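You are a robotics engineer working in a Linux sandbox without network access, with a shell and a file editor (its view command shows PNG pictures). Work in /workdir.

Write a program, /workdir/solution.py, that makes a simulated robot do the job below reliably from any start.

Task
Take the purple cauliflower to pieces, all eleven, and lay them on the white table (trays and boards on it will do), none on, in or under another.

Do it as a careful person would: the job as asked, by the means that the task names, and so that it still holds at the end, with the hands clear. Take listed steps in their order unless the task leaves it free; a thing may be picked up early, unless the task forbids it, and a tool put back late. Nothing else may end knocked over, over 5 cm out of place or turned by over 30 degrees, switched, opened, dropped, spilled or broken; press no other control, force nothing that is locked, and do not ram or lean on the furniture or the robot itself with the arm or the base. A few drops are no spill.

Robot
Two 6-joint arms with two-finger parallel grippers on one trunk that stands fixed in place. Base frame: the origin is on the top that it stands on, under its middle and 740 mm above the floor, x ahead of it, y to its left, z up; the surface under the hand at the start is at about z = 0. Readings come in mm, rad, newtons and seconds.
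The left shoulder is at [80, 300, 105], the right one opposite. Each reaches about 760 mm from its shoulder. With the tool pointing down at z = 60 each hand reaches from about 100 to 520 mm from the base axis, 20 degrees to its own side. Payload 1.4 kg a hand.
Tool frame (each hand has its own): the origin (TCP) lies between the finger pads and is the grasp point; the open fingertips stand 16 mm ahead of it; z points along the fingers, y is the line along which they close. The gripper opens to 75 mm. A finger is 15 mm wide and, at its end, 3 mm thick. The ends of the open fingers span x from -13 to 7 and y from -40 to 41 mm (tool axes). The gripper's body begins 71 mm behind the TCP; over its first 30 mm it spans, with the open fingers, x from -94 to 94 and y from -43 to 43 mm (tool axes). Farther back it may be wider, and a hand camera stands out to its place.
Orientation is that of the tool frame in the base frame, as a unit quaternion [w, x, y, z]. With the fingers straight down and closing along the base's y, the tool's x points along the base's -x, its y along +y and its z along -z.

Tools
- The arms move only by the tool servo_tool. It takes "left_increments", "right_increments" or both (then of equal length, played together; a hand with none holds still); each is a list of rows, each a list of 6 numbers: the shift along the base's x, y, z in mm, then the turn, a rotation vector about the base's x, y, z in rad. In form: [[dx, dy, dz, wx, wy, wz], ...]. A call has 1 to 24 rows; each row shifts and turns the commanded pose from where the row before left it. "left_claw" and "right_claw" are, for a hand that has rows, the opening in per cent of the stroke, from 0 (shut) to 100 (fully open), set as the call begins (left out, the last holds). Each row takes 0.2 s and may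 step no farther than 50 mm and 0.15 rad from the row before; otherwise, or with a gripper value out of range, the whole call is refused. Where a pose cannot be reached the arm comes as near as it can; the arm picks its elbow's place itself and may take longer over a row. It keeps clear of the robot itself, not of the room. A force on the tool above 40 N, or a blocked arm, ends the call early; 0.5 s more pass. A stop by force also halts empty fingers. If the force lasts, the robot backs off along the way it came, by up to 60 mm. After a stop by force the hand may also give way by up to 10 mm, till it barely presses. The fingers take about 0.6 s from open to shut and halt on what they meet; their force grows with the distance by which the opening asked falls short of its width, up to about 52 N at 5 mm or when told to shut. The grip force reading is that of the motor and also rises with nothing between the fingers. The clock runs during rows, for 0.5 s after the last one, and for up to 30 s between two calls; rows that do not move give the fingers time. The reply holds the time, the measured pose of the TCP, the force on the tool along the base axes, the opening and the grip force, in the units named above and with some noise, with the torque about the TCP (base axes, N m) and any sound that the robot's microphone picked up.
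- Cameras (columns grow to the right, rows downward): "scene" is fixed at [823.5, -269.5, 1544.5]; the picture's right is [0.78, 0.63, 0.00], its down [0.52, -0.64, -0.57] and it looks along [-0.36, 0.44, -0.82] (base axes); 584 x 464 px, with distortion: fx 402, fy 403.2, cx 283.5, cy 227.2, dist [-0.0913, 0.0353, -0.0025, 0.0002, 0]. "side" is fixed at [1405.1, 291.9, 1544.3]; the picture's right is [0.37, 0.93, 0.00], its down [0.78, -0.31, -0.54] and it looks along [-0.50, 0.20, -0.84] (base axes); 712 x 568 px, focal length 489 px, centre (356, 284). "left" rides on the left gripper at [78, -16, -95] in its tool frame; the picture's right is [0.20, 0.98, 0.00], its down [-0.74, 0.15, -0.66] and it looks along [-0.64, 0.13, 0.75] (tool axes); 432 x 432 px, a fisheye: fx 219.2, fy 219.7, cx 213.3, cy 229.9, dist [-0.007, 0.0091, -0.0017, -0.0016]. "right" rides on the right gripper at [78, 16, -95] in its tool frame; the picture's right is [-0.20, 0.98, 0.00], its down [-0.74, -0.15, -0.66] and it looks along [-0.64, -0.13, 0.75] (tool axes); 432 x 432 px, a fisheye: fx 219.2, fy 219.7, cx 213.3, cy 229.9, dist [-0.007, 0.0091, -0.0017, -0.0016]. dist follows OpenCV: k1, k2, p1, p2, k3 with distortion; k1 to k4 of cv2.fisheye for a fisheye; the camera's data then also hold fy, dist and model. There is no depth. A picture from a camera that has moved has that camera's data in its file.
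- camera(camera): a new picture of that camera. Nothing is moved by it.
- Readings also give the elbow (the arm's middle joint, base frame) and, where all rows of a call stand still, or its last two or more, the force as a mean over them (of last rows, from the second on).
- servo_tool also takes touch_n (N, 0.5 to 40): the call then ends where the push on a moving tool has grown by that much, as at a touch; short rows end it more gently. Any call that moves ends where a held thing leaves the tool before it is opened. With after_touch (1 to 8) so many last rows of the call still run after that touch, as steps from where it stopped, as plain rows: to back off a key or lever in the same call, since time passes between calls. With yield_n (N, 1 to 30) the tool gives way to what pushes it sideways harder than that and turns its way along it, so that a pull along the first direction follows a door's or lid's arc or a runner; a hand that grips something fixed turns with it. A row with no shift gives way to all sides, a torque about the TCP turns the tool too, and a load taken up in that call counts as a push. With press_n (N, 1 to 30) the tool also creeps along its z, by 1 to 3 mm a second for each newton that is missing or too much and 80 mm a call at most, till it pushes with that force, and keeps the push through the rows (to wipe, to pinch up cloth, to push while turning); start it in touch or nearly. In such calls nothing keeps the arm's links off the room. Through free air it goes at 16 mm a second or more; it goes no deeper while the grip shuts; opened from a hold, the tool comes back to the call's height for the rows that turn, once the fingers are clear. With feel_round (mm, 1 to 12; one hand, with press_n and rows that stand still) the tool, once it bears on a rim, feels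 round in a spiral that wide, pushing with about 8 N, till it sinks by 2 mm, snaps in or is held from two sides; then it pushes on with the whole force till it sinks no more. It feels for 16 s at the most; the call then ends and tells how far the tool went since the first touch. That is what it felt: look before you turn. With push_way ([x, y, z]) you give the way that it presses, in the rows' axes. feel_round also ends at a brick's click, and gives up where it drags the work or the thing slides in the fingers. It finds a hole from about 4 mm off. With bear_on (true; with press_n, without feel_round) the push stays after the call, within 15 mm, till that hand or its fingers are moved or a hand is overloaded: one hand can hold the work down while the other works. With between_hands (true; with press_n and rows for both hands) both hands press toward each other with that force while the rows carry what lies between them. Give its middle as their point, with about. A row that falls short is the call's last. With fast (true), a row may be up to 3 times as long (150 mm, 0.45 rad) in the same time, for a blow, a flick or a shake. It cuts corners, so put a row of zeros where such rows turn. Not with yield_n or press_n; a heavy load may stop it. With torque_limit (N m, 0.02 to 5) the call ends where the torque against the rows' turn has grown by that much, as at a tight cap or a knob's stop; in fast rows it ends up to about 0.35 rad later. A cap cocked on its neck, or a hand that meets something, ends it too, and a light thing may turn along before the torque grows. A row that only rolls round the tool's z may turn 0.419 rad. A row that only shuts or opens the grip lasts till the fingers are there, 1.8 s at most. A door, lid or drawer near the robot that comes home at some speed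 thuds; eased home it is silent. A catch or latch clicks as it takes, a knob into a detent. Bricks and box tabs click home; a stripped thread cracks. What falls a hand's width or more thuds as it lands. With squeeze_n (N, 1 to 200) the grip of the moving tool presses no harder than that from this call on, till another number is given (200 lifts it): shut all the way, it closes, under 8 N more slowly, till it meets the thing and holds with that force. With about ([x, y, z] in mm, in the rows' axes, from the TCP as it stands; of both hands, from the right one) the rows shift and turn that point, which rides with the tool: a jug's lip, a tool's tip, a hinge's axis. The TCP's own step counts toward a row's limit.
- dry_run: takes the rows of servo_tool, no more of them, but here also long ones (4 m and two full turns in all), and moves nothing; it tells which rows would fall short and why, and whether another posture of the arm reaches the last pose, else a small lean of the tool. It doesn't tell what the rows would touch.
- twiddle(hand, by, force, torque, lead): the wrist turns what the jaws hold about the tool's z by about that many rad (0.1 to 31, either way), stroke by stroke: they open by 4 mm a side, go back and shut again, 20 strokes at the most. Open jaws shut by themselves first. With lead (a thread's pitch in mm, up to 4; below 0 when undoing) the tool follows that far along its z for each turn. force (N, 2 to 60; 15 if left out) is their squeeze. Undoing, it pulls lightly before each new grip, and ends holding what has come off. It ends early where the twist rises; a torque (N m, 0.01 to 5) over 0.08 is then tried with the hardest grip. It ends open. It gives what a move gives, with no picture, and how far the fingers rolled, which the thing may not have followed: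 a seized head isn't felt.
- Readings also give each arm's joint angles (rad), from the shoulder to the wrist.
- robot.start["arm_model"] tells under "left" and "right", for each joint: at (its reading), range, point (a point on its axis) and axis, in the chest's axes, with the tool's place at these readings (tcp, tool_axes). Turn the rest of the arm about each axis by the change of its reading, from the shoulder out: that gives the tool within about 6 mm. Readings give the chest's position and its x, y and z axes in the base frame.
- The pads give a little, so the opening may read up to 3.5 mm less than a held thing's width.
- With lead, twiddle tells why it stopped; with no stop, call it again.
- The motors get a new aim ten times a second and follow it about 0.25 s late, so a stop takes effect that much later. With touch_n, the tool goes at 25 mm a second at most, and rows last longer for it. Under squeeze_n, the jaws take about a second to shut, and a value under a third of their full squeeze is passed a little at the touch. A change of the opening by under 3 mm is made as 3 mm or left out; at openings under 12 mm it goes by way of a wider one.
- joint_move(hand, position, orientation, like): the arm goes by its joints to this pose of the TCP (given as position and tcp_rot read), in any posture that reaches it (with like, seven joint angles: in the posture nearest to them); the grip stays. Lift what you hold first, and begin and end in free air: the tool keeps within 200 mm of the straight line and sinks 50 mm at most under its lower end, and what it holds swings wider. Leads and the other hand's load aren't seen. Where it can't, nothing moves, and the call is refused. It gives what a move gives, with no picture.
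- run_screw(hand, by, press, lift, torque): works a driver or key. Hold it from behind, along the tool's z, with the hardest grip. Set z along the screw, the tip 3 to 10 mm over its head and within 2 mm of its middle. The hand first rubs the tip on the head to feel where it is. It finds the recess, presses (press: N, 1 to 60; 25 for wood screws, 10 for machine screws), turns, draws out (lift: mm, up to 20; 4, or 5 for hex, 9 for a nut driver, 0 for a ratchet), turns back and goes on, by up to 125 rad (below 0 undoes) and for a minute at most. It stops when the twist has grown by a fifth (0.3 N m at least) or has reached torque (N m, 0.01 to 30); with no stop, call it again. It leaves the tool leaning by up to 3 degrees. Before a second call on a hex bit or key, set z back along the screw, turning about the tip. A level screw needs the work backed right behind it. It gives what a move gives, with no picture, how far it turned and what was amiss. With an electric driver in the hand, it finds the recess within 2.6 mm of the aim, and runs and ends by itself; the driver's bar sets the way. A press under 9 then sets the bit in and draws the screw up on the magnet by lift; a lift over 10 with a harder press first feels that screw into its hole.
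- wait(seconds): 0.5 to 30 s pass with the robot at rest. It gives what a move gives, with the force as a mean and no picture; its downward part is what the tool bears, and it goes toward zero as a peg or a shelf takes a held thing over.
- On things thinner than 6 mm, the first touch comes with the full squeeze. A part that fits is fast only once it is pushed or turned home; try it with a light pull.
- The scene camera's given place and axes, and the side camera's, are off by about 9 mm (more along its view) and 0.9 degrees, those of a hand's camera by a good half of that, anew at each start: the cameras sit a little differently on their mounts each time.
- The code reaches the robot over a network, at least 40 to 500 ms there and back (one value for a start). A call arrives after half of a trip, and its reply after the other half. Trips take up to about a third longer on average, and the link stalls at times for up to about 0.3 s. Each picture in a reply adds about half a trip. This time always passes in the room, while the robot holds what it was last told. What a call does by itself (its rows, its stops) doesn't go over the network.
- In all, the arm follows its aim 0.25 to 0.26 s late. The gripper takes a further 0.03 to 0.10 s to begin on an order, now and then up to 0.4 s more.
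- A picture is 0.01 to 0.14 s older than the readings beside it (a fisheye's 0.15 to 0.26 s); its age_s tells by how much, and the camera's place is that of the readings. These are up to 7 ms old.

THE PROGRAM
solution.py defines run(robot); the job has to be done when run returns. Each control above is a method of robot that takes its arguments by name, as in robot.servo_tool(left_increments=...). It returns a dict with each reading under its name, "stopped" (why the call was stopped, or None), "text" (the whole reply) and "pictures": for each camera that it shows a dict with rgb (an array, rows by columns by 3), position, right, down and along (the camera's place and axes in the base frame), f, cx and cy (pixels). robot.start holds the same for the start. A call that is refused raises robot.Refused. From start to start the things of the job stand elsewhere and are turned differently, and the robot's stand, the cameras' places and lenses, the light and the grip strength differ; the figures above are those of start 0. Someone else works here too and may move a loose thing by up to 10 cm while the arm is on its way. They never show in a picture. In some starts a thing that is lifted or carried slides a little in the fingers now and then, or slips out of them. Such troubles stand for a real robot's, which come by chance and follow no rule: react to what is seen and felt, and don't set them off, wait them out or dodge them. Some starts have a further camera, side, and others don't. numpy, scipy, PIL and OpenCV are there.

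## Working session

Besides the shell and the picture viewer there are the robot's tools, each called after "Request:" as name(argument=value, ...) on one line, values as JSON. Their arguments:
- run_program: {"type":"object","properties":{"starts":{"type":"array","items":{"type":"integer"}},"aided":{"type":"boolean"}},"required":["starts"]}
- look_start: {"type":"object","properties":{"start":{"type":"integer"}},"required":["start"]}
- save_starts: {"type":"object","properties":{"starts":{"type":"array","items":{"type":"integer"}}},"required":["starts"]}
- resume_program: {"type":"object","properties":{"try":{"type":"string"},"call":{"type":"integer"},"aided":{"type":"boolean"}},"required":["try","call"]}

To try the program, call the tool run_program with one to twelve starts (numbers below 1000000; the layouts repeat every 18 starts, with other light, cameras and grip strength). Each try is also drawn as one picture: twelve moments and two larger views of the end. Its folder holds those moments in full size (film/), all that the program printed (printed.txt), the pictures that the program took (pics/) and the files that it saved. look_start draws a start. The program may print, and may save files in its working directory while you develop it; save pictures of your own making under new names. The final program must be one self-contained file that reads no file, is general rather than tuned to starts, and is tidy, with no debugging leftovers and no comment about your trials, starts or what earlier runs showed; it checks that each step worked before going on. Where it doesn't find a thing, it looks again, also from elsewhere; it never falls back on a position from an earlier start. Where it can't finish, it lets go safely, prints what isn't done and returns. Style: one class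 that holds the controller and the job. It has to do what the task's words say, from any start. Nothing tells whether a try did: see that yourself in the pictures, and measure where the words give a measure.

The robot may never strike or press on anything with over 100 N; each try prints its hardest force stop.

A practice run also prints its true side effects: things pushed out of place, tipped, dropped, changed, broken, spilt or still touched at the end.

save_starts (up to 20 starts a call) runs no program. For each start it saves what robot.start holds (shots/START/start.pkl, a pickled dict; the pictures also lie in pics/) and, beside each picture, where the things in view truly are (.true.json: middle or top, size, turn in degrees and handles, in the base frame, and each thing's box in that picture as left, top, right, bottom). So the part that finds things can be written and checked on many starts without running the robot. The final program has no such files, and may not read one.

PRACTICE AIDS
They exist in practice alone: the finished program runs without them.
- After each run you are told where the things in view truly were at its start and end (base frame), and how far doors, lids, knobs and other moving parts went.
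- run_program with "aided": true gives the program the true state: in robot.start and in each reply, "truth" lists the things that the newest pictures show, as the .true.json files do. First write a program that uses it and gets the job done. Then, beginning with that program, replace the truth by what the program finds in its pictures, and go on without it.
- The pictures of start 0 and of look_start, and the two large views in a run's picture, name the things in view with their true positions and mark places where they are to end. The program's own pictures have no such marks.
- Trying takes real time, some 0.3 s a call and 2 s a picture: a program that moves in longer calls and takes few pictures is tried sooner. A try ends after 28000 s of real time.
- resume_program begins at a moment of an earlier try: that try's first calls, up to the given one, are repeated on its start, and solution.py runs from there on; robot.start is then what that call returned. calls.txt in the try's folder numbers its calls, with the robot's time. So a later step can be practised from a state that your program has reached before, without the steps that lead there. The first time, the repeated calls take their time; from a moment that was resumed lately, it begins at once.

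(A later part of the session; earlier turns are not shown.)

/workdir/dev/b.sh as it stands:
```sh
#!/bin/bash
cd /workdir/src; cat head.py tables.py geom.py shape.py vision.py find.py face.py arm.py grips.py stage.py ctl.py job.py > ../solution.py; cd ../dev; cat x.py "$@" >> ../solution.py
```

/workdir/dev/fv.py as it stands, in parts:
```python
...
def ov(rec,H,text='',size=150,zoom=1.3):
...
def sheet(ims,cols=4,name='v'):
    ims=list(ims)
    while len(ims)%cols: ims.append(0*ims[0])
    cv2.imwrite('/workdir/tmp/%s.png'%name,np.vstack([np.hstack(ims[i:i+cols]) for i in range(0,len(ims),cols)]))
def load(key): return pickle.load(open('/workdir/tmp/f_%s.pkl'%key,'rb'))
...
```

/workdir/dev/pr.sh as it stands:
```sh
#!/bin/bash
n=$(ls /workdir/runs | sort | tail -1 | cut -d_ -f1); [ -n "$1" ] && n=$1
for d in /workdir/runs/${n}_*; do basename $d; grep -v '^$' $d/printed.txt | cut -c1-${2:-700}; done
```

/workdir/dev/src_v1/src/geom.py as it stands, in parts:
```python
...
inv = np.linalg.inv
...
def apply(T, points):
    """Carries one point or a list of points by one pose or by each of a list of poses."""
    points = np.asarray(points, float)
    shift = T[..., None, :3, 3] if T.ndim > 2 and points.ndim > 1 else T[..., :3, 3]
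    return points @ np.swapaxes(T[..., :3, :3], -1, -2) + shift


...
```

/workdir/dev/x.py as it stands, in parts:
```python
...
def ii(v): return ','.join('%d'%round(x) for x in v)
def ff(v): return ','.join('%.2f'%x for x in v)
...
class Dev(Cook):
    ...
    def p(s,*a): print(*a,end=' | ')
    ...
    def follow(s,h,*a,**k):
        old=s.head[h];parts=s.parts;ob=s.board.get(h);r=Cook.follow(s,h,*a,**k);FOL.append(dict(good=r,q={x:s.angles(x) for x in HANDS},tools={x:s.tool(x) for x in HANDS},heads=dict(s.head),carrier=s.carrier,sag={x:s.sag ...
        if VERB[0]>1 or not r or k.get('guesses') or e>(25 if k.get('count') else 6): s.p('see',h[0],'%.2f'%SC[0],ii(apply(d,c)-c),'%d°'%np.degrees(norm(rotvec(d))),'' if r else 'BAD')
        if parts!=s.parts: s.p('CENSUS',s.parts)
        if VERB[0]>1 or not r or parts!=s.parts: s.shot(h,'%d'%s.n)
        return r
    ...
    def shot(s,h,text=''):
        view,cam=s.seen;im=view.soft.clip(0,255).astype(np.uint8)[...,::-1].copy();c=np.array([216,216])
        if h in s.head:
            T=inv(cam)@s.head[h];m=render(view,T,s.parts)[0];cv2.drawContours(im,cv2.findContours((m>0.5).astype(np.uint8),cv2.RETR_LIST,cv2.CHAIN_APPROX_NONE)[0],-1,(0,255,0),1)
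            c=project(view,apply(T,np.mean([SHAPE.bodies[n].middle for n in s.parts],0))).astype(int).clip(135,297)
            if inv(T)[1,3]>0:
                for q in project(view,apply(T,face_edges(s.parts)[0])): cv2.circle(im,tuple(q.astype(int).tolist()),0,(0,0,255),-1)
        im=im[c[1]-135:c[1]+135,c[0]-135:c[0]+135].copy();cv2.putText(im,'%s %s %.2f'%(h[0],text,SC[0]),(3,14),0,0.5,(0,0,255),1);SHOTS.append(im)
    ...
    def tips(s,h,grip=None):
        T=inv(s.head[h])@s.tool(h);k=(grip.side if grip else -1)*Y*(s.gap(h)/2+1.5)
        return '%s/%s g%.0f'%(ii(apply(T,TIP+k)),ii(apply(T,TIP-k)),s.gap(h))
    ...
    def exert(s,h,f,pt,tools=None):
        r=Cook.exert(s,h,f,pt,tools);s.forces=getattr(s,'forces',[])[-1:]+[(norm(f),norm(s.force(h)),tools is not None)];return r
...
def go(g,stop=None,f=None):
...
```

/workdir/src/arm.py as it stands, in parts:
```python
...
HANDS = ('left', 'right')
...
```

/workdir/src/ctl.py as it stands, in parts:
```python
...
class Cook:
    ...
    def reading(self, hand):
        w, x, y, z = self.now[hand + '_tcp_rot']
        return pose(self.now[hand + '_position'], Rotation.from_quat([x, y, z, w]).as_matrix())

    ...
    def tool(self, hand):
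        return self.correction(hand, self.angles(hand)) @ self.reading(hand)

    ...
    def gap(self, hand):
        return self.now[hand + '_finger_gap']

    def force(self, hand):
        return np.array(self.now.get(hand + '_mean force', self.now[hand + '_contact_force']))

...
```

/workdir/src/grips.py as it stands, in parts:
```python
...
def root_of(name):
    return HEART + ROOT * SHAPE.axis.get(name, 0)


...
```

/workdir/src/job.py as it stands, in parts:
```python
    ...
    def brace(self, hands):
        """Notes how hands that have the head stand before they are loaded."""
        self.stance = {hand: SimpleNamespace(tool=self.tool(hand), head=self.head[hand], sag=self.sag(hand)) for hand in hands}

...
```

```bash
cd /workdir; for n in 24 25 26 27 28 29; do echo "== $n"; grep -v '^$' runs/126_start$n/printed.txt | cut -c1-420 | sed 's/ | /|/g'; done
```

```text
== 24
key d6189
@0 t0 ABCDEFGHIJK: new 209,33|id l 209,33,30 True 0.72 189,6,12 yaw104 up 0.00,0.01,1.00|cal 1,0,-1,-1,1,-1 2,0,-1,0,1,-1 mount 3:0,0,-2 2:5,3,1|
@8 t21 ABCDEFGHIJK: D l z -0.34,0.17,-0.92 s1 cost0.5|touch 25,-36,72/22,-1,79 g32|w10 27,-28,65 g34|<pop>|w12 21,-20,62 g33|see l 0.51 -3,15,-34 2° |lay 362,140|
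@36 t76 ABCEFGHIJK: G r z 0.25,0.05,-0.97 s-1 cost0.5|touch -14,-15,70/11,-15,77 g23|g21|see r 0.48 5,-3,-2 3° |
@57 t112 ABCEFGHIJK: stage7.6 421,125,216 up0.4|K l z 0.25,-0.97,0.00 s1 |Trouble: the fingers met nothing
@81 t172 ABCEFGHIJK: stage7.8 446,100,226 up0.4|K l z 0.25,-0.97,0.00 s1 |see l 0.48 12,-53,-2 18° |Trouble: the head is not as it was
@91 t205 ABCEFGHIJK: stage7.6 454,91,225 up0.3|K l z 0.25,-0.97,0.00 s1 |see l 0.77 -21,21,19 16° |touch 20,-21,-1/19,-21,42 g40|g38|hold ok 0.74 -4,-3,1 1,-2,5° g37.8|STOP row 4 (right hand): arm was blocked|pull True F21 (18:16) g10,38|STOP row 1 (right hand): held thing left tool|Trouble: the arm was stopped on its way
@122 t272 ABCEFHIJK: stage7.3 331,107,111 up0.3|B r z -0.73,0.03,-0.68 s-1 |see r 0.33 0,0,0 0° BAD|Trouble: the head is not where it was
@132 t298 ABCEFHIJK: stage9.0 421,54,127 up0.3|B r z -0.73,0.03,-0.68 s-1 |see r 0.25 0,0,0 0° BAD|Trouble: the head is not where it was
@141 t321 ABCEFHIJK: stage12.4 427,88,223 up0.1|B r z -0.73,0.03,-0.68 s-1 |see r 0.18 0,0,0 0° BAD|Trouble: the head is not where it was
@150 t343 ABCEFHIJK: stage12.7 418,86,180 up0.1|B r z -0.73,0.03,-0.68 s-1 |see r 0.15 0,0,0 0° BAD|Trouble: the head is not where it was
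@159 t366 ABCEFHIJK: stage12.0 418,118,139 up0.4|B r z -0.73,0.03,-0.68 s-1 |see r 0.29 0,0,0 0° BAD|Trouble: the head is not where it was
@168 t388 ABCEFHIJK: 
END @168 t388 cpu52 ABCEFHIJK
== 25
key d5602
@0 t0 ABCDEFGHIJK: new 206,55|id l 206,55,30 True 0.66 152,47,11 yaw82 up -0.00,-0.01,1.00|cal 0,0,0,1,-1,1 -1,0,1,2,1,0 mount 3:9,-8,-9 2:7,2,-3|
@8 t23 ABCDEFGHIJK: D l z -0.34,0.17,-0.92 s1 cost0.5|touch 22,-36,71/18,0,79 g35|w10 18,-31,64 g33|<pop>|w12 9,-29,62 g34|see l 0.51 -8,5,-32 1° |lay 357,188|
@34 t76 ABCEFGHIJK: G r z 0.24,0.25,-0.94 s-1 cost0.0|touch -15,-13,68/11,-13,75 g24|g21|see r 0.58 4,-4,-5 4° |
@56 t109 ABCEFGHIJK: stage7.8 489,51,254 up0.3|K l z 0.25,-0.97,0.00 s1 |touch 17,-21,-1/17,-20,39 g37|g36|hold ok 0.65 -1,-2,-1 -1,-1,0° g36.4|<pop>|pull True F21 (18:18) g21,36|lay 440,-241|
@90 t177 ABCEFHIJK: stage7.0 430,96,113 up0.3|B r z -0.72,0.23,-0.66 s-1 |touch 67,-15,43/45,-17,66 g29|g28|hold ok 0.81 -1,-2,-1 -2,-1,0° g36.0|STOP row 4 (right hand): held thing left tool|<pop, thud>|pull True F24 (21:17) g1,36|Trouble: the floret slipped out of the fingers
@122 t231 ABCEFHIJK: stage8.7 398,118,133 up0.3|B r z -0.73,0.03,-0.68 s-1 |CENSUS ACEFHIJK|Trouble: the head is not as it was
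@130 t248 ACEFHIJK: stage12.1 409,11,242 up0.5|I r z 0.44,0.05,-0.90 s1 |touch -32,-20,24/-4,-20,38 g29|g25|hold ok 0.77 0,-2,-2 -1,-1,-4° g35.7|<pop>|pull True F24 (21:17) g22,36|lay 549,-238|
@166 t314 ACEFHJK: stage7.5 295,54,191 up0.1|J r z 0.55,0.72,-0.42 s1 |touch -23,-43,-4/-17,-27,32 g36|g32|hold ok 0.42 1,0,-3 -9,-1,-1° g35.7|<pop>|pull True F24 (21:16) g32,36|lay 327,-254|
@198 t368 ACEFHK: see l 0.46 -7,3,1 6° |stage7.6 449,-5,276 up0.5|H r z 0.57,0.80,-0.20 s-1 |touch -15,-44,-2/-13,-34,50 g50|<pop, thud>|g39|hold ok 0.49 -3,0,1 1,3,-3° g35.4|<pop>|pull True F24 (21:18) g38,35|new 210,-281|lay 278,-156|
@234 t430 ACEFK: see l 0.40 0,0,0 0° BAD|stage7.8 368,21,228 up0.6|E r z -0.25,0.58,-0.77 s1 |CENSUS ACEK|touch 5,-49,40/35,-26,48 g35|g31|hold NO 0.72 3,0,4 -5,6,-2° g35.4|hold ok 0.67 -1,-1,-2 -3,-1,0° g35.7|<pop>|pull True F24 (21:18) g31,36|new 476,-212 388,43 367,40|lay 416,-140|
@280 t505 ACK: stage11.0 527,28,294 up-0.4|C r z -0.63,0.67,-0.40 s-1 |touch 43,-49,-4/33,-37,29 g34|g31|hold NO 0.73 -4,0,-10 -7,-1,1° g35.7|hold ok 0.75 -2,-2,1 4,0,0° g37.1|<pop>|pull True F24 (21:16) g30,35|lay 507,-89|
@321 t570 AK: see l 0.50 -8,-1,2 8° |stage7.3 466,-28,133 up0.0|A r z -0.95,0.18,-0.25 s1 |touch 67,-20,2/60,-19,32 g28|g25|see l 0.80 8,1,3 18° |hold NO 0.80 -2,2,-2 -8,-2,-2° g35.0|hold ok 0.89 2,-1,0 -2,1,1° g36.0|<pop>|pull True F36 (33:23) g26,35|lay 347,-60|
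@371 t645 K: 
@372 t649 K: lay 493,214|
END @380 t666 cpu45 K
== 26
key d6144
@0 t0 ABCDEFGHIJK: new 216,-113|id l 216,-113,30 True 0.62 195,-149,13 yaw94 up 0.01,0.01,1.00|cal 2,0,-1,-2,1,-1 1,0,0,-1,1,-1 mount 2:5,-1,-7 2:-10,5,-1|
@8 t21 ABCDEFGHIJK: TURN|D l z -0.52,0.14,-0.84 s1 cost0.7|touch 26,-34,71/22,-1,78 g31|see l 0.63 -9,10,2 2° |yaw168|
@28 t57 ABCDEFGHIJK: D l z -0.34,0.17,-0.92 s-1 cost2.8|touch 24,-34,70/20,2,78 g34|w10 17,-29,66 g34|<pop>|w12 9,-21,60 g34|see l 0.59 -12,19,-24 3° |lay 525,253|
@55 t113 ABCEFGHIJK: S r z 0.00,0.00,-1.00 s-1 cost4.5|touch -41,3,3/-41,-24,3 g24|g23|see r 0.57 0,0,0 4° |
@74 t140 ABCEFGHIJK: stage1.0 239,7,110 up0.8|K l z 0.25,-0.97,0.00 s1 |touch 18,-19,-4/18,-20,39 g39|g39|hold ok 0.65 -1,-3,1 0,0,2° g38.6|
@97 t188 ABCEFGHIJK: stage6.3 277,42,239 up0.7|G r z 0.25,0.05,-0.97 s1 |touch -16,-16,72/8,-15,78 g21|g20|hold ok 0.77 -2,-3,1 3,-1,2° g37.5|<pop>|pull True F24 (21:16) g20,38|lay 473,-256|
@133 t248 ABCEFHIJK: stage6.8 391,60,117 up0.3|B r z -0.72,0.23,-0.66 s-1 |touch 69,-16,39/46,-18,63 g30|<pop>|g27|hold ok 0.79 -4,-2,3 2,-2,0° g36.2|pull True F8 (0:3) g27,36|lay 369,-220|
@165 t302 ACEFHIJK: stage11.9 409,51,219 up0.5|I r z 0.44,0.05,-0.90 s1 |touch -30,-22,13/5,-21,30 g36|g25|hold ok 0.68 -3,-2,2 0,-1,-2° g35.6|<pop>|pull True F27 (24:18) g21,36|lay 579,-257|
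@201 t369 ACEFHJK: stage7.3 301,-13,166 up0.1|J r z 0.55,0.72,-0.42 s1 |touch -23,-44,-4/-17,-29,31 g35|g33|see l 0.51 -8,4,2 3° |hold NO 0.51 -9,1,9 0,0,-1° g35.4|see l 0.55 -7,4,3 3° |hold NO 0.55 -5,2,4 -3,0,1° g36.7|STOP row 3 (left hand): held thing left tool|<thud>|pull True F27 (24:17) g0,0|Trouble: the floret slipped out of the fingers
@254 t453 ACEFHJK: new 549,-17 356,-176|id r 549,-17,30 True 0.95 618,-18,-1 yaw-60 up 0.00,0.01,1.00|
@259 t464 ACEFHJK: S l z 0.71,0.00,-0.71 s1 cost9.5|touch -35,4,5/-35,-22,5 g23|g21|see l 0.63 -2,5,0 6° |
@279 t497 ACEFHJK: stage1.1 254,-22,108 up0.8|K r z -0.25,-0.97,0.00 s-1 |touch 21,-20,-3/21,-20,38 g38|g37|hold ok 0.76 3,1,-2 -3,1,0° g37.0|
@302 t538 ACEFHJK: stage17.5 513,-139,273 up-0.3|J l z 0.70,0.59,-0.39 s1 |touch -32,-31,3/-27,-21,25 g22|g20|hold NO 0.86 4,0,-1 2,1,-4° g34.6|hold ok 0.82 0,1,-1 0,0,1° g37.0|STOP row 4 (right hand): arm was blocked|pull False F0 (36:33) g20,36|Trouble: the floret does not come off
@347 t610 ACEFHJK: stage25.0 235,-13,258 up0.9|J l z 0.19,0.88,-0.43 s1 |see l 0.41 0,0,0 0° BAD|see l 0.39 0,0,0 0° BAD|touch -30,-39,-5/-24,-22,31 g37|g33|hold NO 0.75 1,-1,-1 7,-4,-2° g34.8|hold ok 0.73 2,0,-1 1,0,-1° g36.2|<pop>|pull True F27 (24:19) g33,35|lay 416,256|
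@393 t680 ACEFHK: stage8.5 259,-85,309 up0.9|H l z 0.00,0.98,-0.22 s1 |see l 0.27 0,0,0 0° BAD|Trouble: the head is not where it was
@404 t708 ACEFHK: stage9.4 266,-74,304 up0.9|H l z 0.00,0.98,-0.22 s1 |see l 0.39 0,0,0 0° BAD|see l 0.39 0,0,0 0° BAD|touch -21,-41,0/-18,-32,43 g41|g36|hold NO 0.77 2,-1,-2 4,-5,-3° g34.6|hold ok 0.75 0,0,-1 2,1,-1° g36.2|<pop>|pull True F30 (27:25) g35,36|new 525,-158|lay 483,155|
@452 t781 ACEFK: stage5.8 279,-46,195 up0.7|E l z -0.25,0.58,-0.77 s1 |touch 2,-46,41/33,-23,49 g37|g30|hold NO 0.58 0,-2,4 6,-5,-4° g35.1|hold ok 0.63 2,-1,-3 3,1,0° g35.6|<pop>|pull True F24 (21:19) g26,35|lay 311,246|
@496 t844 ACFK: stage7.1 363,-14,275 up0.9|F l z -0.30,0.90,-0.31 s1 |see l 0.39 0,0,0 0° BAD|Trouble: the head is not where it was
@506 t868 ACFK: stage7.8 363,22,262 up0.8|F l z -0.30,0.90,-0.31 s1 |see l 0.45 0,2,-6 1° |touch 13,-58,0/15,-46,33 g32|g29|hold NO 0.72 -1,-2,-12 6,0,-5° g34.6|hold NO 0.76 6,-2,0 -1,2,-1° g35.9|pull True F24 (21:16) g30,32|STOP row 6 (right hand): held thing left tool|<thud>|Trouble: the arm was stopped on its way
@559 t950 ACK: new 266,241 442,174 362,-173|new 456,-302 283,208 522,-235|Trouble: no place to look from
@567 t965 ACK: new 265,243 442,174 362,-173|id l 265,243,30 True 0.51 269,321,0 yaw-88 up 0.01,-0.78,0.63|
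@573 t976 ACK: Trouble: the head is out of reach
@573 t976 ACK: 
END @573 t976 cpu79 ACK
== 27
key d9359
@0 t0 ABCDEFGHIJK: new 198,-105|id l 198,-105,30 True 0.70 150,-66,11 yaw96 up -0.01,0.01,1.00|cal 1,0,1,4,2,-2 1,0,1,3,0,-1 mount 3:-1,0,2 2:3,4,2|
@8 t24 ABCDEFGHIJK: D l z -0.34,0.17,-0.92 s1 cost0.5|touch 24,-35,70/20,-1,77 g32|<pop>|w10 24,-27,60 g33|w12 23,-16,46 g33|w12 15,-9,42 g32|w13 3,-6,41 g32|w14 -11,-5,41 g32|w16 -30,-5,41 g30|w18 -51,-7,41 g31|w20 -76,-6,41 g31|Trouble: the topmost floret does not come loose
@47 t109 ABCDEFGHIJK: new 217,-110 208,-264 129,-119|id l 217,-110,30 True 0.60 170,-144,13 yaw79 up -0.01,0.01,1.00|
@52 t117 ABCDEFGHIJK: TURN|D l z -0.52,0.14,-0.84 s1 cost0.6|CENSUS ABCEFGHIJK|Trouble: the head is not as it was
@57 t135 ABCEFGHIJK: new 218,-109 209,-257 129,-114|id l 218,-109,30 True 0.62 174,-148,5 yaw79 up -0.00,-0.02,1.00|
@62 t143 ABCEFGHIJK: G r z 0.25,0.05,-0.97 s-1 cost0.5|touch -16,-14,68/9,-14,75 g23|g22|see r 0.50 1,-1,-2 2° |
@83 t185 ABCEFGHIJK: stage7.6 422,12,250 up0.4|K l z 0.25,-0.97,0.00 s1 |see l 0.61 0,-6,1 8° |touch 17,-19,0/17,-19,40 g37|g36|hold ok 0.63 -3,-2,-2 -2,-1,1° g36.3|STOP row 4 (right hand): held thing left tool|pull True F18 (14:13) g0,36|Trouble: the floret slipped out of the fingers
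@111 t242 ABCEFGHIJK: stage7.7 365,60,248 up0.7|G r z 0.24,0.25,-0.94 s1 |see r 0.65 -9,-25,0 20° |Trouble: the head is not as it was
@120 t263 ABCEFGHIJK: stage8.9 419,40,256 up0.6|G r z 0.25,0.05,-0.97 s1 |touch -15,-20,61/13,-20,68 g26|g23|hold ok 0.67 -3,-2,-2 -1,-2,1° g36.3|<pop>|pull True F27 (24:18) g22,36|lay 404,-247|
@158 t331 ABCEFHIJK: stage6.9 399,40,126 up0.3|B r z -0.72,0.23,-0.66 s-1 |touch 68,-20,40/45,-22,65 g31|<pop>|g26|hold ok 0.72 -5,-2,-3 -3,-4,0° g36.0|pull True F14 (8:5) g26,36|lay 516,-234|
@191 t390 ACEFHIJK: stage11.9 414,5,231 up0.4|I r z 0.44,0.05,-0.90 s1 |touch -36,-23,18/-4,-26,30 g32|g26|hold NO 0.54 -6,-1,-1 -1,-6,-3° g35.7|hold NO 0.57 -16,-2,0 2,-2,-1° g33.0|<pop>|pull True F18 (14:12) g20,37|lay 293,-230|
@244 t487 ACEFHJK: see l 0.55 -8,3,0 2° |stage8.0 320,-17,210 up0.3|J r z 0.55,0.72,-0.42 s1 |see r 0.66 30,17,-2 4° |touch -24,-43,-7/-18,-28,25 g33|g29|hold ok 0.45 -3,0,3 -2,-1,-1° g36.1|<pop>|pull True F24 (21:19) g26,36|lay 452,-150|
@277 t545 ACEFHK: stage7.8 457,72,214 up0.5|H r z 0.57,0.80,-0.20 s-1 |touch -13,-45,0/-11,-34,49 g47|g38|hold ok 0.55 -2,2,3 -7,5,0° g35.8|<pop>|pull True F24 (21:16) g37,35|lay 560,-129|
@313 t606 ACEFK: stage8.0 356,17,248 up0.7|E r z -0.25,0.58,-0.77 s1 |touch 3,-49,38/33,-27,45 g35|<pop>|g30|see l 0.67 6,-2,-2 0° |hold NO 0.67 4,2,1 -11,5,2° g35.1|<thud>|see l 0.32 0,0,0 0° BAD|see l 0.28 0,0,0 0° BAD|see l 0.34 0,0,0 0° BAD|hold NO 0.34 2,3,-1 0,0,-1° g0.0|see l 0.30 0,0,0 0° BAD|see l 0.30 0,0,0 0° BAD|Trouble: the hold on the core is not sound
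@357 t685 ACEFK: stage7.7 241,56,277 up0.9|K l z 0.25,-0.97,0.00 s1 |see l 0.41 0,0,0 0° BAD|Trouble: the head is not where it was
@364 t703 ACEFK: stage8.2 245,51,271 up0.9|K l z 0.25,-0.97,0.00 s1 |see l 0.43 -40,-9,39 5° |Trouble: the head is not as it was
@370 t720 ACEFK: 
END @370 t720 cpu63 ACEFK
== 28
key d4897
@0 t0 ABCDEFGHIJK: new 211,5|id l 211,5,30 True 0.67 174,-5,12 yaw92 up -0.00,0.00,1.00|cal 0,0,0,0,1,0 1,0,0,-1,1,0 mount 3:7,5,-5 2:5,-1,2|
@8 t26 ABCDEFGHIJK: D l z -0.34,0.17,-0.92 s1 cost0.5|touch 22,-36,71/19,-1,78 g32|w10 22,-30,63 g34|<pop>|w12 15,-22,60 g34|see l 0.57 -10,8,-35 3° |lay 283,180|
@37 t89 ABCEFGHIJK: G r z 0.25,0.05,-0.97 s-1 cost0.5|touch -13,-14,66/11,-15,72 g22|g21|see r 0.51 5,-3,-4 4° |
@58 t129 ABCEFGHIJK: stage7.6 456,103,229 up0.4|K l z 0.25,-0.97,0.00 s1 |Trouble: the fingers met nothing
@82 t193 ABCEFGHIJK: stage7.7 446,109,226 up0.3|K l z 0.25,-0.97,0.00 s1 |Trouble: the head is not as it was
@92 t225 ABCEFGHIJK: stage8.4 498,59,269 up0.2|K l z 0.25,-0.97,0.00 s1 |Trouble: a pose is out of reach
@95 t231 ABCEFGHIJK: stage8.9 471,105,240 up0.3|K l z 0.25,-0.97,0.00 s1 |touch 17,-19,-1/17,-19,40 g37|g36|hold ok 0.70 -1,-2,-2 -1,0,0° g36.3|<pop>|pull True F24 (21:17) g21,36|lay 486,-254|
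@128 t305 ABCEFHIJK: stage7.1 439,91,115 up0.3|B r z -0.72,0.23,-0.66 s-1 |touch 69,-7,42/47,-9,66 g29|g27|hold ok 0.64 -2,-2,-1 -1,0,-1° g36.1|<pop>|pull True F24 (21:17) g26,36|lay 374,-245|
@165 t380 ACEFHIJK: stage12.0 418,7,236 up0.4|I r z 0.44,0.05,-0.90 s1 |touch -32,-20,21/-2,-20,35 g30|g25|hold ok 0.69 -1,-2,-2 0,0,-3° g35.9|<pop>|pull True F27 (24:18) g22,36|lay 564,-177|
@200 t453 ACEFHJK: stage7.3 306,12,160 up0.1|J r z 0.55,0.72,-0.42 s1 |touch -24,-42,-4/-18,-27,29 g33|g30|see l 0.49 -6,2,0 5° |hold NO 0.49 -6,0,3 1,-1,-3° g35.6|see l 0.46 -12,7,2 2° |see l 0.51 13,-4,-1 2° |hold NO 0.51 11,0,-9 0,2,0° g36.3|<pop>|pull True F24 (21:19) g30,36|lay 436,-147|
@254 t554 ACEFHK: see l 0.52 -5,3,3 2° |stage7.6 437,-9,257 up0.4|H r z 0.57,0.80,-0.20 s-1 |touch -13,-45,0/-11,-35,43 g41|g37|see l 0.52 5,-4,-2 4° |hold ok 0.52 -1,-2,-1 3,2,-2° g35.9|<pop>|pull True F24 (21:17) g36,34|new 436,-252|lay 286,-160|
@290 t628 ACEFK: see l 0.46 -1,3,7 13° |stage8.2 378,20,242 up0.6|E r z -0.25,0.58,-0.77 s1 |touch 6,-47,38/35,-26,45 g34|g30|hold NO 0.64 1,2,0 -14,7,1° g34.0|hold ok 0.68 4,-1,-3 -2,2,-2° g36.1|<pop>|pull True F14 (8:7) g30,36|lay 277,-259|
@333 t710 ACFK: stage8.3 279,3,256 up0.8|F r z 0.29,0.89,-0.34 s-1 |touch 18,-61,-6/20,-49,28 g33|g30|see l 0.55 4,-5,-5 9° |hold NO 0.55 2,-3,-14 8,3,-4° g36.1|hold NO 0.54 -1,-1,0 1,0,0° g33.8|<pop>|pull True F27 (24:20) g29,32|new 488,-139|lay 457,-38|
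@387 t810 ACK: see l 0.48 2,-6,-6 16° |stage11.2 491,64,282 up-0.2|C r z -0.76,0.52,-0.39 s-1 |Trouble: a pose is out of reach
@393 t828 ACK: stage16.2 194,60,271 up0.9|C r z -0.29,0.88,-0.39 s-1 |see r 0.44 -2,4,7 1° |touch 48,-47,-7/40,-36,24 g31|g28|hold NO 0.53 0,-7,-6 20,1,-8° g32.2|see l 0.49 -8,1,0 2° |see l 0.53 1,-10,-12 18° |hold NO 0.53 -2,-6,-7 17,2,-6° g35.9|see l 0.44 -1,10,7 4° |pull False F0 (39:19) g23,31|Trouble: the floret does not come off
@448 t930 ACK: see l 0.47 5,-4,-9 16° |stage25.6 405,36,269 up-0.6|C r z -0.76,0.52,-0.39 s1 |Trouble: a pose is out of reach
@453 t943 ACK: stage22.9 457,7,381 up-0.8|C r z -0.63,0.67,-0.40 s1 |Trouble: a pose is out of reach
@457 t953 ACK: stage23.3 546,-4,275 up-0.7|C r z -0.76,0.52,-0.39 s1 |Trouble: a pose is out of reach
@461 t962 ACK: 
END @461 t962 cpu62 ACK
== 29
key d7966
@0 t0 ABCDEFGHIJK: new 214,67|id l 214,67,30 True 0.69 165,62,12 yaw74 up -0.00,0.00,1.00|cal -1,1,0,0,1,1 0,0,0,-1,0,1 mount 3:9,-3,-11 2:-10,0,8|
@8 t23 ABCDEFGHIJK: D l z -0.34,0.17,-0.92 s1 cost1.8|touch 25,-35,70/22,-1,78 g32|w10 26,-32,65 g33|w12 26,-27,60 g33|w12 23,-21,56 g33|w13 18,-17,54 g33|w14 11,-17,52 g33|<pop>|see l 0.53 -2,3,-34 7° |lay 303,226|
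@43 t92 ABCEFGHIJK: G r z 0.24,0.25,-0.94 s1 cost0.1|touch -13,-15,66/13,-15,74 g24|g21|see r 0.65 6,3,1 2° |
@68 t130 ABCEFGHIJK: stage6.6 406,52,227 up0.5|K l z 0.25,-0.97,0.00 s1 |touch 19,-28,-2/19,-27,37 g36|g33|see l 0.40 0,0,0 0° BAD|hold NO 0.40 0,0,9 1,0,0° g33.1|see l 0.33 0,0,0 0° BAD|see l 0.35 0,0,0 0° BAD|see l 0.30 0,0,0 0° BAD|hold NO 0.30 -4,-5,2 1,0,1° g0.0|see l 0.27 0,0,0 0° BAD|see l 0.25 0,0,0 0° BAD|Trouble: the hold on the core is not sound
@110 t212 ABCEFGHIJK: stage7.2 286,49,247 up0.8|K l z 0.25,-0.97,0.00 s1 |see l 0.23 0,0,0 0° BAD|Trouble: the head is not where it was
@118 t234 ABCEFGHIJK: stage6.3 289,60,244 up0.8|K l z 0.25,-0.97,0.00 s1 |see l 0.21 0,0,0 0° BAD|Trouble: the head is not where it was
@125 t253 ABCEFGHIJK: stage8.1 244,91,244 up0.8|K l z 0.25,-0.97,0.00 s1 |see l 0.24 0,0,0 0° BAD|Trouble: the head is not where it was
@133 t273 ABCEFGHIJK: stage7.2 292,57,255 up0.8|K l z 0.25,-0.97,0.00 s1 |see l 0.26 0,0,0 0° BAD|Trouble: the head is not where it was
@140 t293 ABCEFGHIJK: stage9.5 270,52,250 up0.8|K l z 0.25,-0.97,0.00 s1 |see l 0.22 0,0,0 0° BAD|Trouble: the head is not where it was
@148 t314 ABCEFGHIJK: stage11.3 270,76,242 up0.8|K l z 0.25,-0.97,0.00 s1 |see l 0.22 0,0,0 0° BAD|Trouble: the head is not where it was
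@156 t335 ABCEFGHIJK: stage12.8 475,96,140 up0.4|K l z 0.25,-0.97,0.00 s1 |see l 0.41 0,0,0 0° BAD|Trouble: the head is not where it was
@164 t360 ABCEFGHIJK: 
END @164 t360 cpu62 ABCEFGHIJK
```

```bash
cd /workdir; sed -n 205,229p runs/126_start22/calls.txt | tr '\n' ';'; cat > dev/t22.py <<'E'
exec(open('dev/fv.py').read().split("if __name__=='__main__':\n    F=load")[0])
ims=[]
for a in sys.argv[1:]:
    key,lo,k=a.split(':');F=[r for r in load(key) if r['n']>=int(lo) and not r['good']][:int(k)]
    ims+=[ov(r,r['old'],'%s %.2f'%(key,r['score']),size=216,zoom=0.9) for r in F]
sheet(ims,4)
E
python dev/t22.py d6696:133:2 d6189:122:2 d8455:437:1 d6144:393:1 d7966:68:1 d7966:110:1 d5126:228:1 d6819:102:1 d6819:171:1 d6440:77:1
```

```text
205 445.9 s servo_tool;206 447.1 s servo_tool;207 448.6 s servo_tool;208 450.1 s servo_tool;209 453.4 s servo_tool;210 456.5 s servo_tool;211 458.1 s servo_tool;212 459.6 s servo_tool;213 461.5 s servo_tool;214 461.7 s camera;215 463.9 s servo_tool;216 465.5 s servo_tool;217 467.0 s servo_tool;218 469.0 s servo_tool;219 470.5 s servo_tool;220 472.5 s servo_tool;221 474.1 s servo_tool;222 475.6 s servo_tool;223 477.6 s servo_tool;224 479.0 s servo_tool;225 480.6 s servo_tool;226 482.2 s servo_tool;227 484.2 s servo_tool;228 487.9 s servo_tool;229 488.1 s camera;
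```

View /workdir/tmp/v.png

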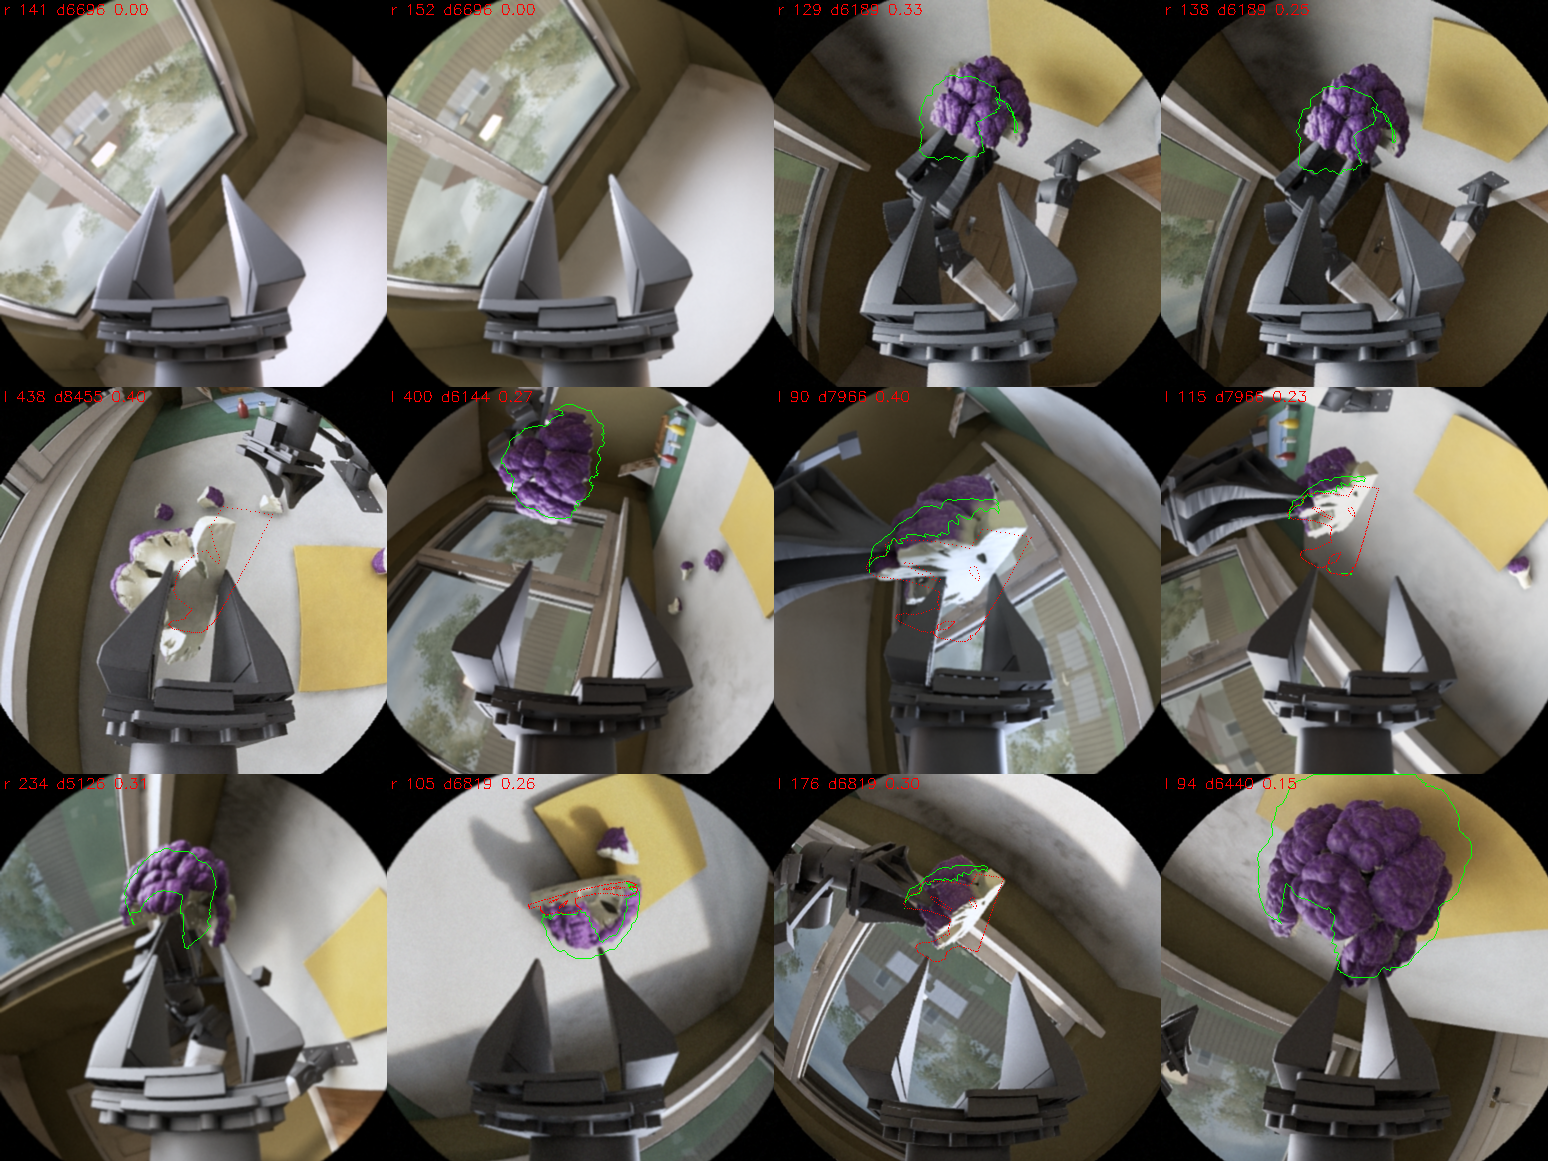

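```bash
cd /workdir; cat > dev/t23.py <<'E'
exec(open('dev/fv.py').read().split("if __name__=='__main__':\n    F=load")[0])
for key,lo,hi in (('d6696',125,230),('d6819',100,130)):
  for r in load(key):
    if lo<r['n']<hi: print(r['n'],r['h'],'%.2f'%r['score'],ii(np.degrees(r['q']['left'])),'|',ii(np.degrees(r['q']['right'])),'| tool',ii(r['tool'][:3,3]),'sag',ii(np.degrees(r['sag'][r['h']])))
E
python dev/t23.py; sed -n 134,146p runs/126_start19/calls.txt | tr '\n' ';'
cat > dev/f3.py <<'E'
TAG='d'
def run(robot):
    r=robot.start
    for k in r:
        if k not in('pictures','arm_model'): print(k,str(r[k])[:300])
E
bash dev/b.sh f3.py
```

```text
134 left 0.61 12,14,107,14,45,-38 | 7,26,84,38,88,1 | tool 485,114,104 sag 0,0,-2,-2,0,0
141 right 0.00 27,0,92,53,50,48 | 21,-24,40,58,72,20 | tool 183,-184,620 sag 38,22,24,20,20,-33
146 left 0.58 27,-1,92,53,50,48 | 50,-31,45,62,108,18 | tool 309,26,247 sag 0,-1,-2,0,-1,1
152 right 0.00 28,-1,88,62,56,47 | 21,-18,18,64,76,29 | tool 135,-212,665 sag 37,11,54,7,11,-41
156 left 0.55 28,-1,88,62,56,47 | 83,-40,75,2,146,-23 | tool 297,40,251 sag 0,-1,-1,-1,0,1
162 right 0.00 20,-7,94,56,56,52 | 65,-18,18,70,111,8 | tool 159,-221,636 sag 0,0,0,0,0,0
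167 left 0.57 20,-7,94,56,56,52 | 63,-46,59,64,120,13 | tool 323,77,259 sag 0,-1,0,-2,-1,1
172 right 0.00 24,-5,100,65,46,59 | 41,-44,52,59,75,35 | tool 53,-227,599 sag 2,41,18,17,-19,-54
177 left 0.44 24,-5,100,65,46,59 | 65,-50,46,86,108,31 | tool 260,56,232 sag 0,0,0,0,-3,1
182 right 0.73 32,1,118,51,30,79 | 79,-78,94,60,99,58 | tool 60,-289,448 sag 0,0,0,0,0,0
187 right 0.64 32,1,118,51,30,79 | 161,-75,104,87,160,77 | tool 125,-166,341 sag 0,0,0,0,0,0
192 right 0.68 32,1,118,51,30,80 | 161,-76,105,87,160,77 | tool 125,-166,336 sag 0,0,0,0,0,0
204 left 0.50 32,1,118,51,30,80 | 135,-86,114,76,135,60 | tool 212,19,178 sag 0,0,0,-1,-3,1
216 left 0.56 19,-1,132,-64,41,51 | 23,-52,70,87,68,43 | tool 401,39,283 sag 0,-2,0,-2,2,1
222 right 0.74 23,0,124,-47,44,48 | 23,-53,70,87,68,43 | tool 54,-211,437 sag 0,0,0,0,0,0
227 left 0.58 23,0,124,-47,44,48 | 52,-56,75,88,96,62 | tool 417,19,283 sag 0,0,-2,-2,1,1
105 right 0.26 -6,-13,96,58,86,-1 | 11,4,98,74,66,5 | tool 290,-197,145 sag 0,1,-1,1,-1,0
115 right 0.26 -6,-12,95,59,86,-1 | 12,5,96,75,67,6 | tool 293,-199,148 sag 0,1,-1,1,-1,0
125 right 0.26 -6,-12,94,59,86,-1 | 10,5,94,76,67,4 | tool 298,-210,150 sag 0,1,-1,1,-1,0
128 right 0.37 -6,-12,94,59,86,-1 | 13,4,106,67,63,9 | tool 286,-191,117 sag 0,-1,1,-1,-1,1
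134 245.3 s camera;135 251.4 s servo_tool;136 252.9 s servo_tool;137 253.9 s servo_tool;138 259.5 s servo_tool;139 261.7 s servo_tool;140 262.6 s servo_tool;141 262.7 s camera;142 264.7 s servo_tool;143 265.8 s servo_tool;144 266.9 s servo_tool;145 268.4 s servo_tool;146 268.6 s camera;
```

Request:
resume_program(try="126_start22", call=223)

```text
start 22: the program ran to its end; ended at 478 s after 0 calls; force stops 0; side effects: floret p2 broken; cf core is still touched; picture: runs/127_start22/film.png
truly, at the start (base frame, mm): white table top [345.0, -31.0, 0.0], turned 90.0 degrees; purple cauliflower middle [179.0, -9.0, 31.0], turned 85.0 degrees; purple floret middle [181.0, 16.0, 71.0], turned 85.0 degrees; purple floret middle [186.0, -12.0, 67.0], turned 85.0 degrees; purple floret middle [213.0, -13.0, 38.0], turned 85.0 degrees; purple floret middle [180.0, -29.0, 55.0], turned 85.0 degrees; purple floret middle [199.0, -30.0, 35.0], turned 85.0 degrees; yellow parts board middle [198.0, 10.0, 6.0], turned -95.0 degrees
truly, at the end (base frame, mm): white table top [345.0, -31.0, 0.0], turned 90.0 degrees; purple cauliflower middle [388.0, 36.0, 124.0], turned -81.0 degrees; purple floret middle [395.0, -4.0, 171.0], turned -81.0 degrees; purple floret middle [369.0, 4.0, 166.0], turned -81.0 degrees; purple floret middle [386.0, -15.0, 147.0], turned -81.0 degrees; purple floret middle [121.0, -60.0, 24.0], turned 53.0 degrees; purple floret middle [362.0, 1.0, 135.0], turned -81.0 degrees; purple floret middle [382.0, -10.0, 118.0], turned -81.0 degrees; purple floret middle [430.0, -254.0, 20.0], turned -80.0 degrees; purple floret middle [375.0, 11.0, 103.0], turned -81.0 degrees; purple floret middle [363.0, 47.0, 111.0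], turned -81.0 degrees; purple floret middle [379.0, 31.0, 96.0], turned -81.0 degrees; yellow parts board middle [198.0, 10.0, 6.0], turned -95.0 degrees
stopped None
text time: 477.6
left_position: [404.1, 41.0, 138.9]
left_tcp_rot: [0.351, 0.517, 0.652, -0.43]
left_contact_force: [-33.0, 2.9, 7.7]
left_mean force: [-32.61, 2.47, 7.63]
left_moment: [-0.32, -1.07, -0.94]
left_finger_gap: 35.9
left_gripper_force: 40.3
left_joint angles: [0.333, 0.232, 0.0, 1.827, 0.394
time 477.6
left_position [404.1, 41.0, 138.9]
left_tcp_rot [0.351, 0.517, 0.652, -0.43]
left_contact_force [-33.0, 2.9, 7.7]
left_mean force [-32.61, 2.47, 7.63]
left_moment [-0.32, -1.07, -0.94]
left_finger_gap 35.9
left_gripper_force 40.3
left_joint angles [0.333, 0.232, 0.0, 1.827, 0.394, 0.52, -0.599]
left_elbow [135.9, 274.1, 362.0]
right_position [351.5, 5.2, 191.8]
right_tcp_rot [0.409, -0.543, 0.709, 0.19]
right_contact_force [32.3, -3.4, -4.3]
right_mean force [31.6, -3.37, -4.51]
right_moment [-0.06, -0.14, -0.25]
right_finger_gap 24.5
right_gripper_force 21.7
right_joint angles [0.744, -0.054, 0.0, 1.857, 0.433, 1.295, -0.429]
right_elbow [63.9, -296.1, 368.9]
left joints allow a turn about the tool's z of [1.396, -2.618]
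right joints allow a turn about the tool's z of [2.443, -1.745]
chest position [0.0, 0.1, 105.1]
chest axes [[1.0, 0.0, 0.0], [0.0, 1.0, 0.0], [0.0, 0.0, 1.0]]
```

```bash
cd /workdir; bash dev/pr.sh "" 400 | grep -i "force\|moment\|gap\|stopped"
```

```text
stopped None
left_contact_force: [-33.0, 2.9, 7.7]
left_mean force: [-32.61, 2.47, 7.63]
left_moment: [-0.32, -1.07, -0.94]
left_finger_gap: 35.9
left_gripper_force: 40.3
left_contact_force [-33.0, 2.9, 7.7]
left_mean force [-32.61, 2.47, 7.63]
left_moment [-0.32, -1.07, -0.94]
left_finger_gap 35.9
left_gripper_force 40.3
right_contact_force [32.3, -3.4, -4.3]
right_mean force [31.6, -3.37, -4.51]
right_moment [-0.06, -0.14, -0.25]
right_finger_gap 24.5
right_gripper_force 21.7
```

```bash
cd /workdir; cat > dev/f3.py <<'E'
TAG='d'
def run(robot):
    r=robot.start
    for k in r:
        if 'force' in k or 'moment' in k or 'gap' in k: print(k,str(r[k])[:300])
E
bash dev/b.sh f3.py
```

```text
(no output)
```

Request:
resume_program(try="126_start22", call=214)

```text
start 22: the program ran to its end; ended at 462 s after 0 calls; force stops 0; side effects: cf core is still touched; floret p2 is still touched; picture: runs/128_start22/film.png
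truly, at the start (base frame, mm): white table top [345.0, -31.0, 0.0], turned 90.0 degrees; purple cauliflower middle [179.0, -9.0, 31.0], turned 85.0 degrees; purple floret middle [181.0, 16.0, 71.0], turned 85.0 degrees; purple floret middle [186.0, -12.0, 67.0], turned 85.0 degrees; purple floret middle [213.0, -13.0, 38.0], turned 85.0 degrees; purple floret middle [180.0, -29.0, 55.0], turned 85.0 degrees; purple floret middle [199.0, -30.0, 35.0], turned 85.0 degrees; yellow parts board middle [198.0, 10.0, 6.0], turned -95.0 degrees
truly, at the end (base frame, mm): white table top [345.0, -31.0, 0.0], turned 90.0 degrees; purple cauliflower middle [378.0, 37.0, 124.0], turned -68.0 degrees; purple floret middle [395.0, -2.0, 169.0], turned -68.0 degrees; purple floret middle [368.0, 3.0, 167.0], turned -68.0 degrees; purple floret middle [384.0, -14.0, 146.0], turned -68.0 degrees; purple floret middle [121.0, -60.0, 24.0], turned 53.0 degrees; purple floret middle [357.0, -1.0, 138.0], turned -68.0 degrees; purple floret middle [376.0, -9.0, 118.0], turned -68.0 degrees; purple floret middle [430.0, -254.0, 20.0], turned -80.0 degrees; purple floret middle [365.0, 11.0, 104.0], turned -68.0 degrees; purple floret middle [351.0, 46.0, 114.0], turned -68.0 degrees; purple floret middle [366.0, 32.0, 97.0], turned -68.0 degrees; yellow parts board middle [198.0, 10.0, 6.0], turned -95.0 degrees
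left_contact_force [-0.1, 2.4, -3.1]
left_moment [-0.11, -0.17, -0.29]
left_finger_gap 36.3
left_gripper_force 43.0
right_contact_force [-1.3, -3.6, -0.2]
right_moment [0.03, 0.14, 0.31]
right_finger_gap 26.9
right_gripper_force 22.6
```

```bash
cd /workdir; bash dev/pr.sh "" 400
```

```text
128_start22
left_contact_force [-0.1, 2.4, -3.1]
left_moment [-0.11, -0.17, -0.29]
left_finger_gap 36.3
left_gripper_force 43.0
right_contact_force [-1.3, -3.6, -0.2]
right_moment [0.03, 0.14, 0.31]
right_finger_gap 26.9
right_gripper_force 22.6
```

```bash
cd /workdir; cp tmp/f_d8455.pkl tmp/keep_d8455.pkl; cat >> dev/x.py <<'E'
def at_follow(robot,state,n,file=None):
    g=Dev(robot,state);r=[r for r in pickle.load(open('/workdir/tmp/%s.pkl'%(file or 'f_'+state.split('_')[0]),'rb')) if r['n']==n][0]
    for h in HANDS: g.told[h]=g.reading(h);g.aim[h]=g.tool(h);g.head[h]=g.tool(h)@inv(r['tools'][h])@r['heads'][h]
    g.parts=r['parts'];return g
def wrench(g,h,root):
    H=g.head[h];f=g.force(h);m=1000*np.array(g.now[h+'_moment'])+np.cross(g.tool(h)[:3,3]-apply(H,root),f)
    return H[:3,:3].T@f,H[:3,:3].T@m
E
cat > dev/f3.py <<'E'
TAG='d'
def run(robot):
    g=at_follow(robot,'d8455_192',214,'keep_d8455');root=root_of('B');VERB[0]=1
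    def f():
        g.brace(HANDS);g.follow('right',(5,.05));g.shot('right','0');g.follow('left',(5,.1),True);g.shot('left','0')
        for F in (0,8,14,18,21,24,27):
            g.exert('right',F*Z,root);print('\nF',F,end=' ')
            for h in HANDS: print(h[0],*map(ii,wrench(g,h,root)),'g%.1f'%g.gap(h),end=' | ')
            if F in (14,21,27):
                g.follow('right',(5,.08));g.shot('right',str(F));g.follow('left',(5,.1),True);g.shot('left',str(F));g.p(g.tips('right'),g.tips('left'),'pull in M',ff(g.head['left'][:3,:3].T@g.stance['left'].head[:3,2]))
    go(g,f=f)
E
bash dev/b.sh f3.py
```

```text
(no output)
```

Request:
resume_program(try="126_start22", call=214)

```text
start 22: the program ran to its end; ended at 479 s after 15 calls; force stops 0; side effects: cf core is still touched; floret p2 is still touched; picture: runs/129_start22/film.png
truly, at the start (base frame, mm): white table top [345.0, -31.0, 0.0], turned 90.0 degrees; purple cauliflower middle [179.0, -9.0, 31.0], turned 85.0 degrees; purple floret middle [181.0, 16.0, 71.0], turned 85.0 degrees; purple floret middle [186.0, -12.0, 67.0], turned 85.0 degrees; purple floret middle [213.0, -13.0, 38.0], turned 85.0 degrees; purple floret middle [180.0, -29.0, 55.0], turned 85.0 degrees; purple floret middle [199.0, -30.0, 35.0], turned 85.0 degrees; yellow parts board middle [198.0, 10.0, 6.0], turned -95.0 degrees
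truly, at the end (base frame, mm): white table top [345.0, -31.0, 0.0], turned 90.0 degrees; purple cauliflower middle [384.0, 37.0, 123.0], turned -77.0 degrees; purple floret middle [395.0, -3.0, 169.0], turned -77.0 degrees; purple floret middle [368.0, 4.0, 166.0], turned -77.0 degrees; purple floret middle [385.0, -14.0, 146.0], turned -77.0 degrees; purple floret middle [121.0, -60.0, 24.0], turned 53.0 degrees; purple floret middle [359.0, 1.0, 135.0], turned -77.0 degrees; purple floret middle [379.0, -9.0, 117.0], turned -77.0 degrees; purple floret middle [430.0, -254.0, 20.0], turned -80.0 degrees; purple floret middle [370.0, 12.0, 103.0], turned -77.0 degrees; purple floret middle [358.0, 48.0, 112.0], turned -77.0 degrees; purple floret middle [373.0, 33.0, 96.0], turned -77.0 degrees; yellow parts board middle [198.0, 10.0, 6.0], turned -95.0 degrees
```

```bash
cd /workdir; bash dev/pr.sh "" 400; cp tmp/m_d8455r.png tmp/v.png
```

```text
129_start22
key d8455r
F 0 l -3,0,-1 -102,-189,29 g36.3 | r 2,-3,1 187,203,-97 g26.9 | 
F 8 l -3,1,7 -49,-122,49 g36.3 | r 4,-1,-6 89,254,-46 g27.1 | 
F 14 l -4,0,13 -73,-184,40 g36.3 | r 5,1,-10 15,314,57 g27.2 | see r 0.66 1,-1,10 0°  | 65,-5,37/46,-6,60 g27 18,-19,38/17,-17,-1 g36 pull in M -0.00,0.02,1.00 | 
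F 18 l -3,1,17 -55,-312,48 g36.3 | r 5,0,-14 95,427,-1 g27.3 | 
F 21 l -3,1,18 -134,-389,54 g36.2 | r 6,0,-16 96,501,-30 g27.3 | 65,-4,38/46,-6,62 g27 19,-19,38/17,-16,-1 g36 pull in M 0.04,0.02,1.00 | 
F 24 l -2,1,22 64,-522,28 g36.0 | r 6,0,-20 -51,723,7 g26.5 | 
F 27 l -2,1,25 54,-566,46 g36.0 | r 6,0,-23 -70,778,10 g26.5 | 64,-5,38/48,-6,63 g26 20,-19,37/17,-16,-2 g36 pull in M 0.09,0.03,1.00 | 
END @207 t477 cpu4 ABCEFHIJK
```

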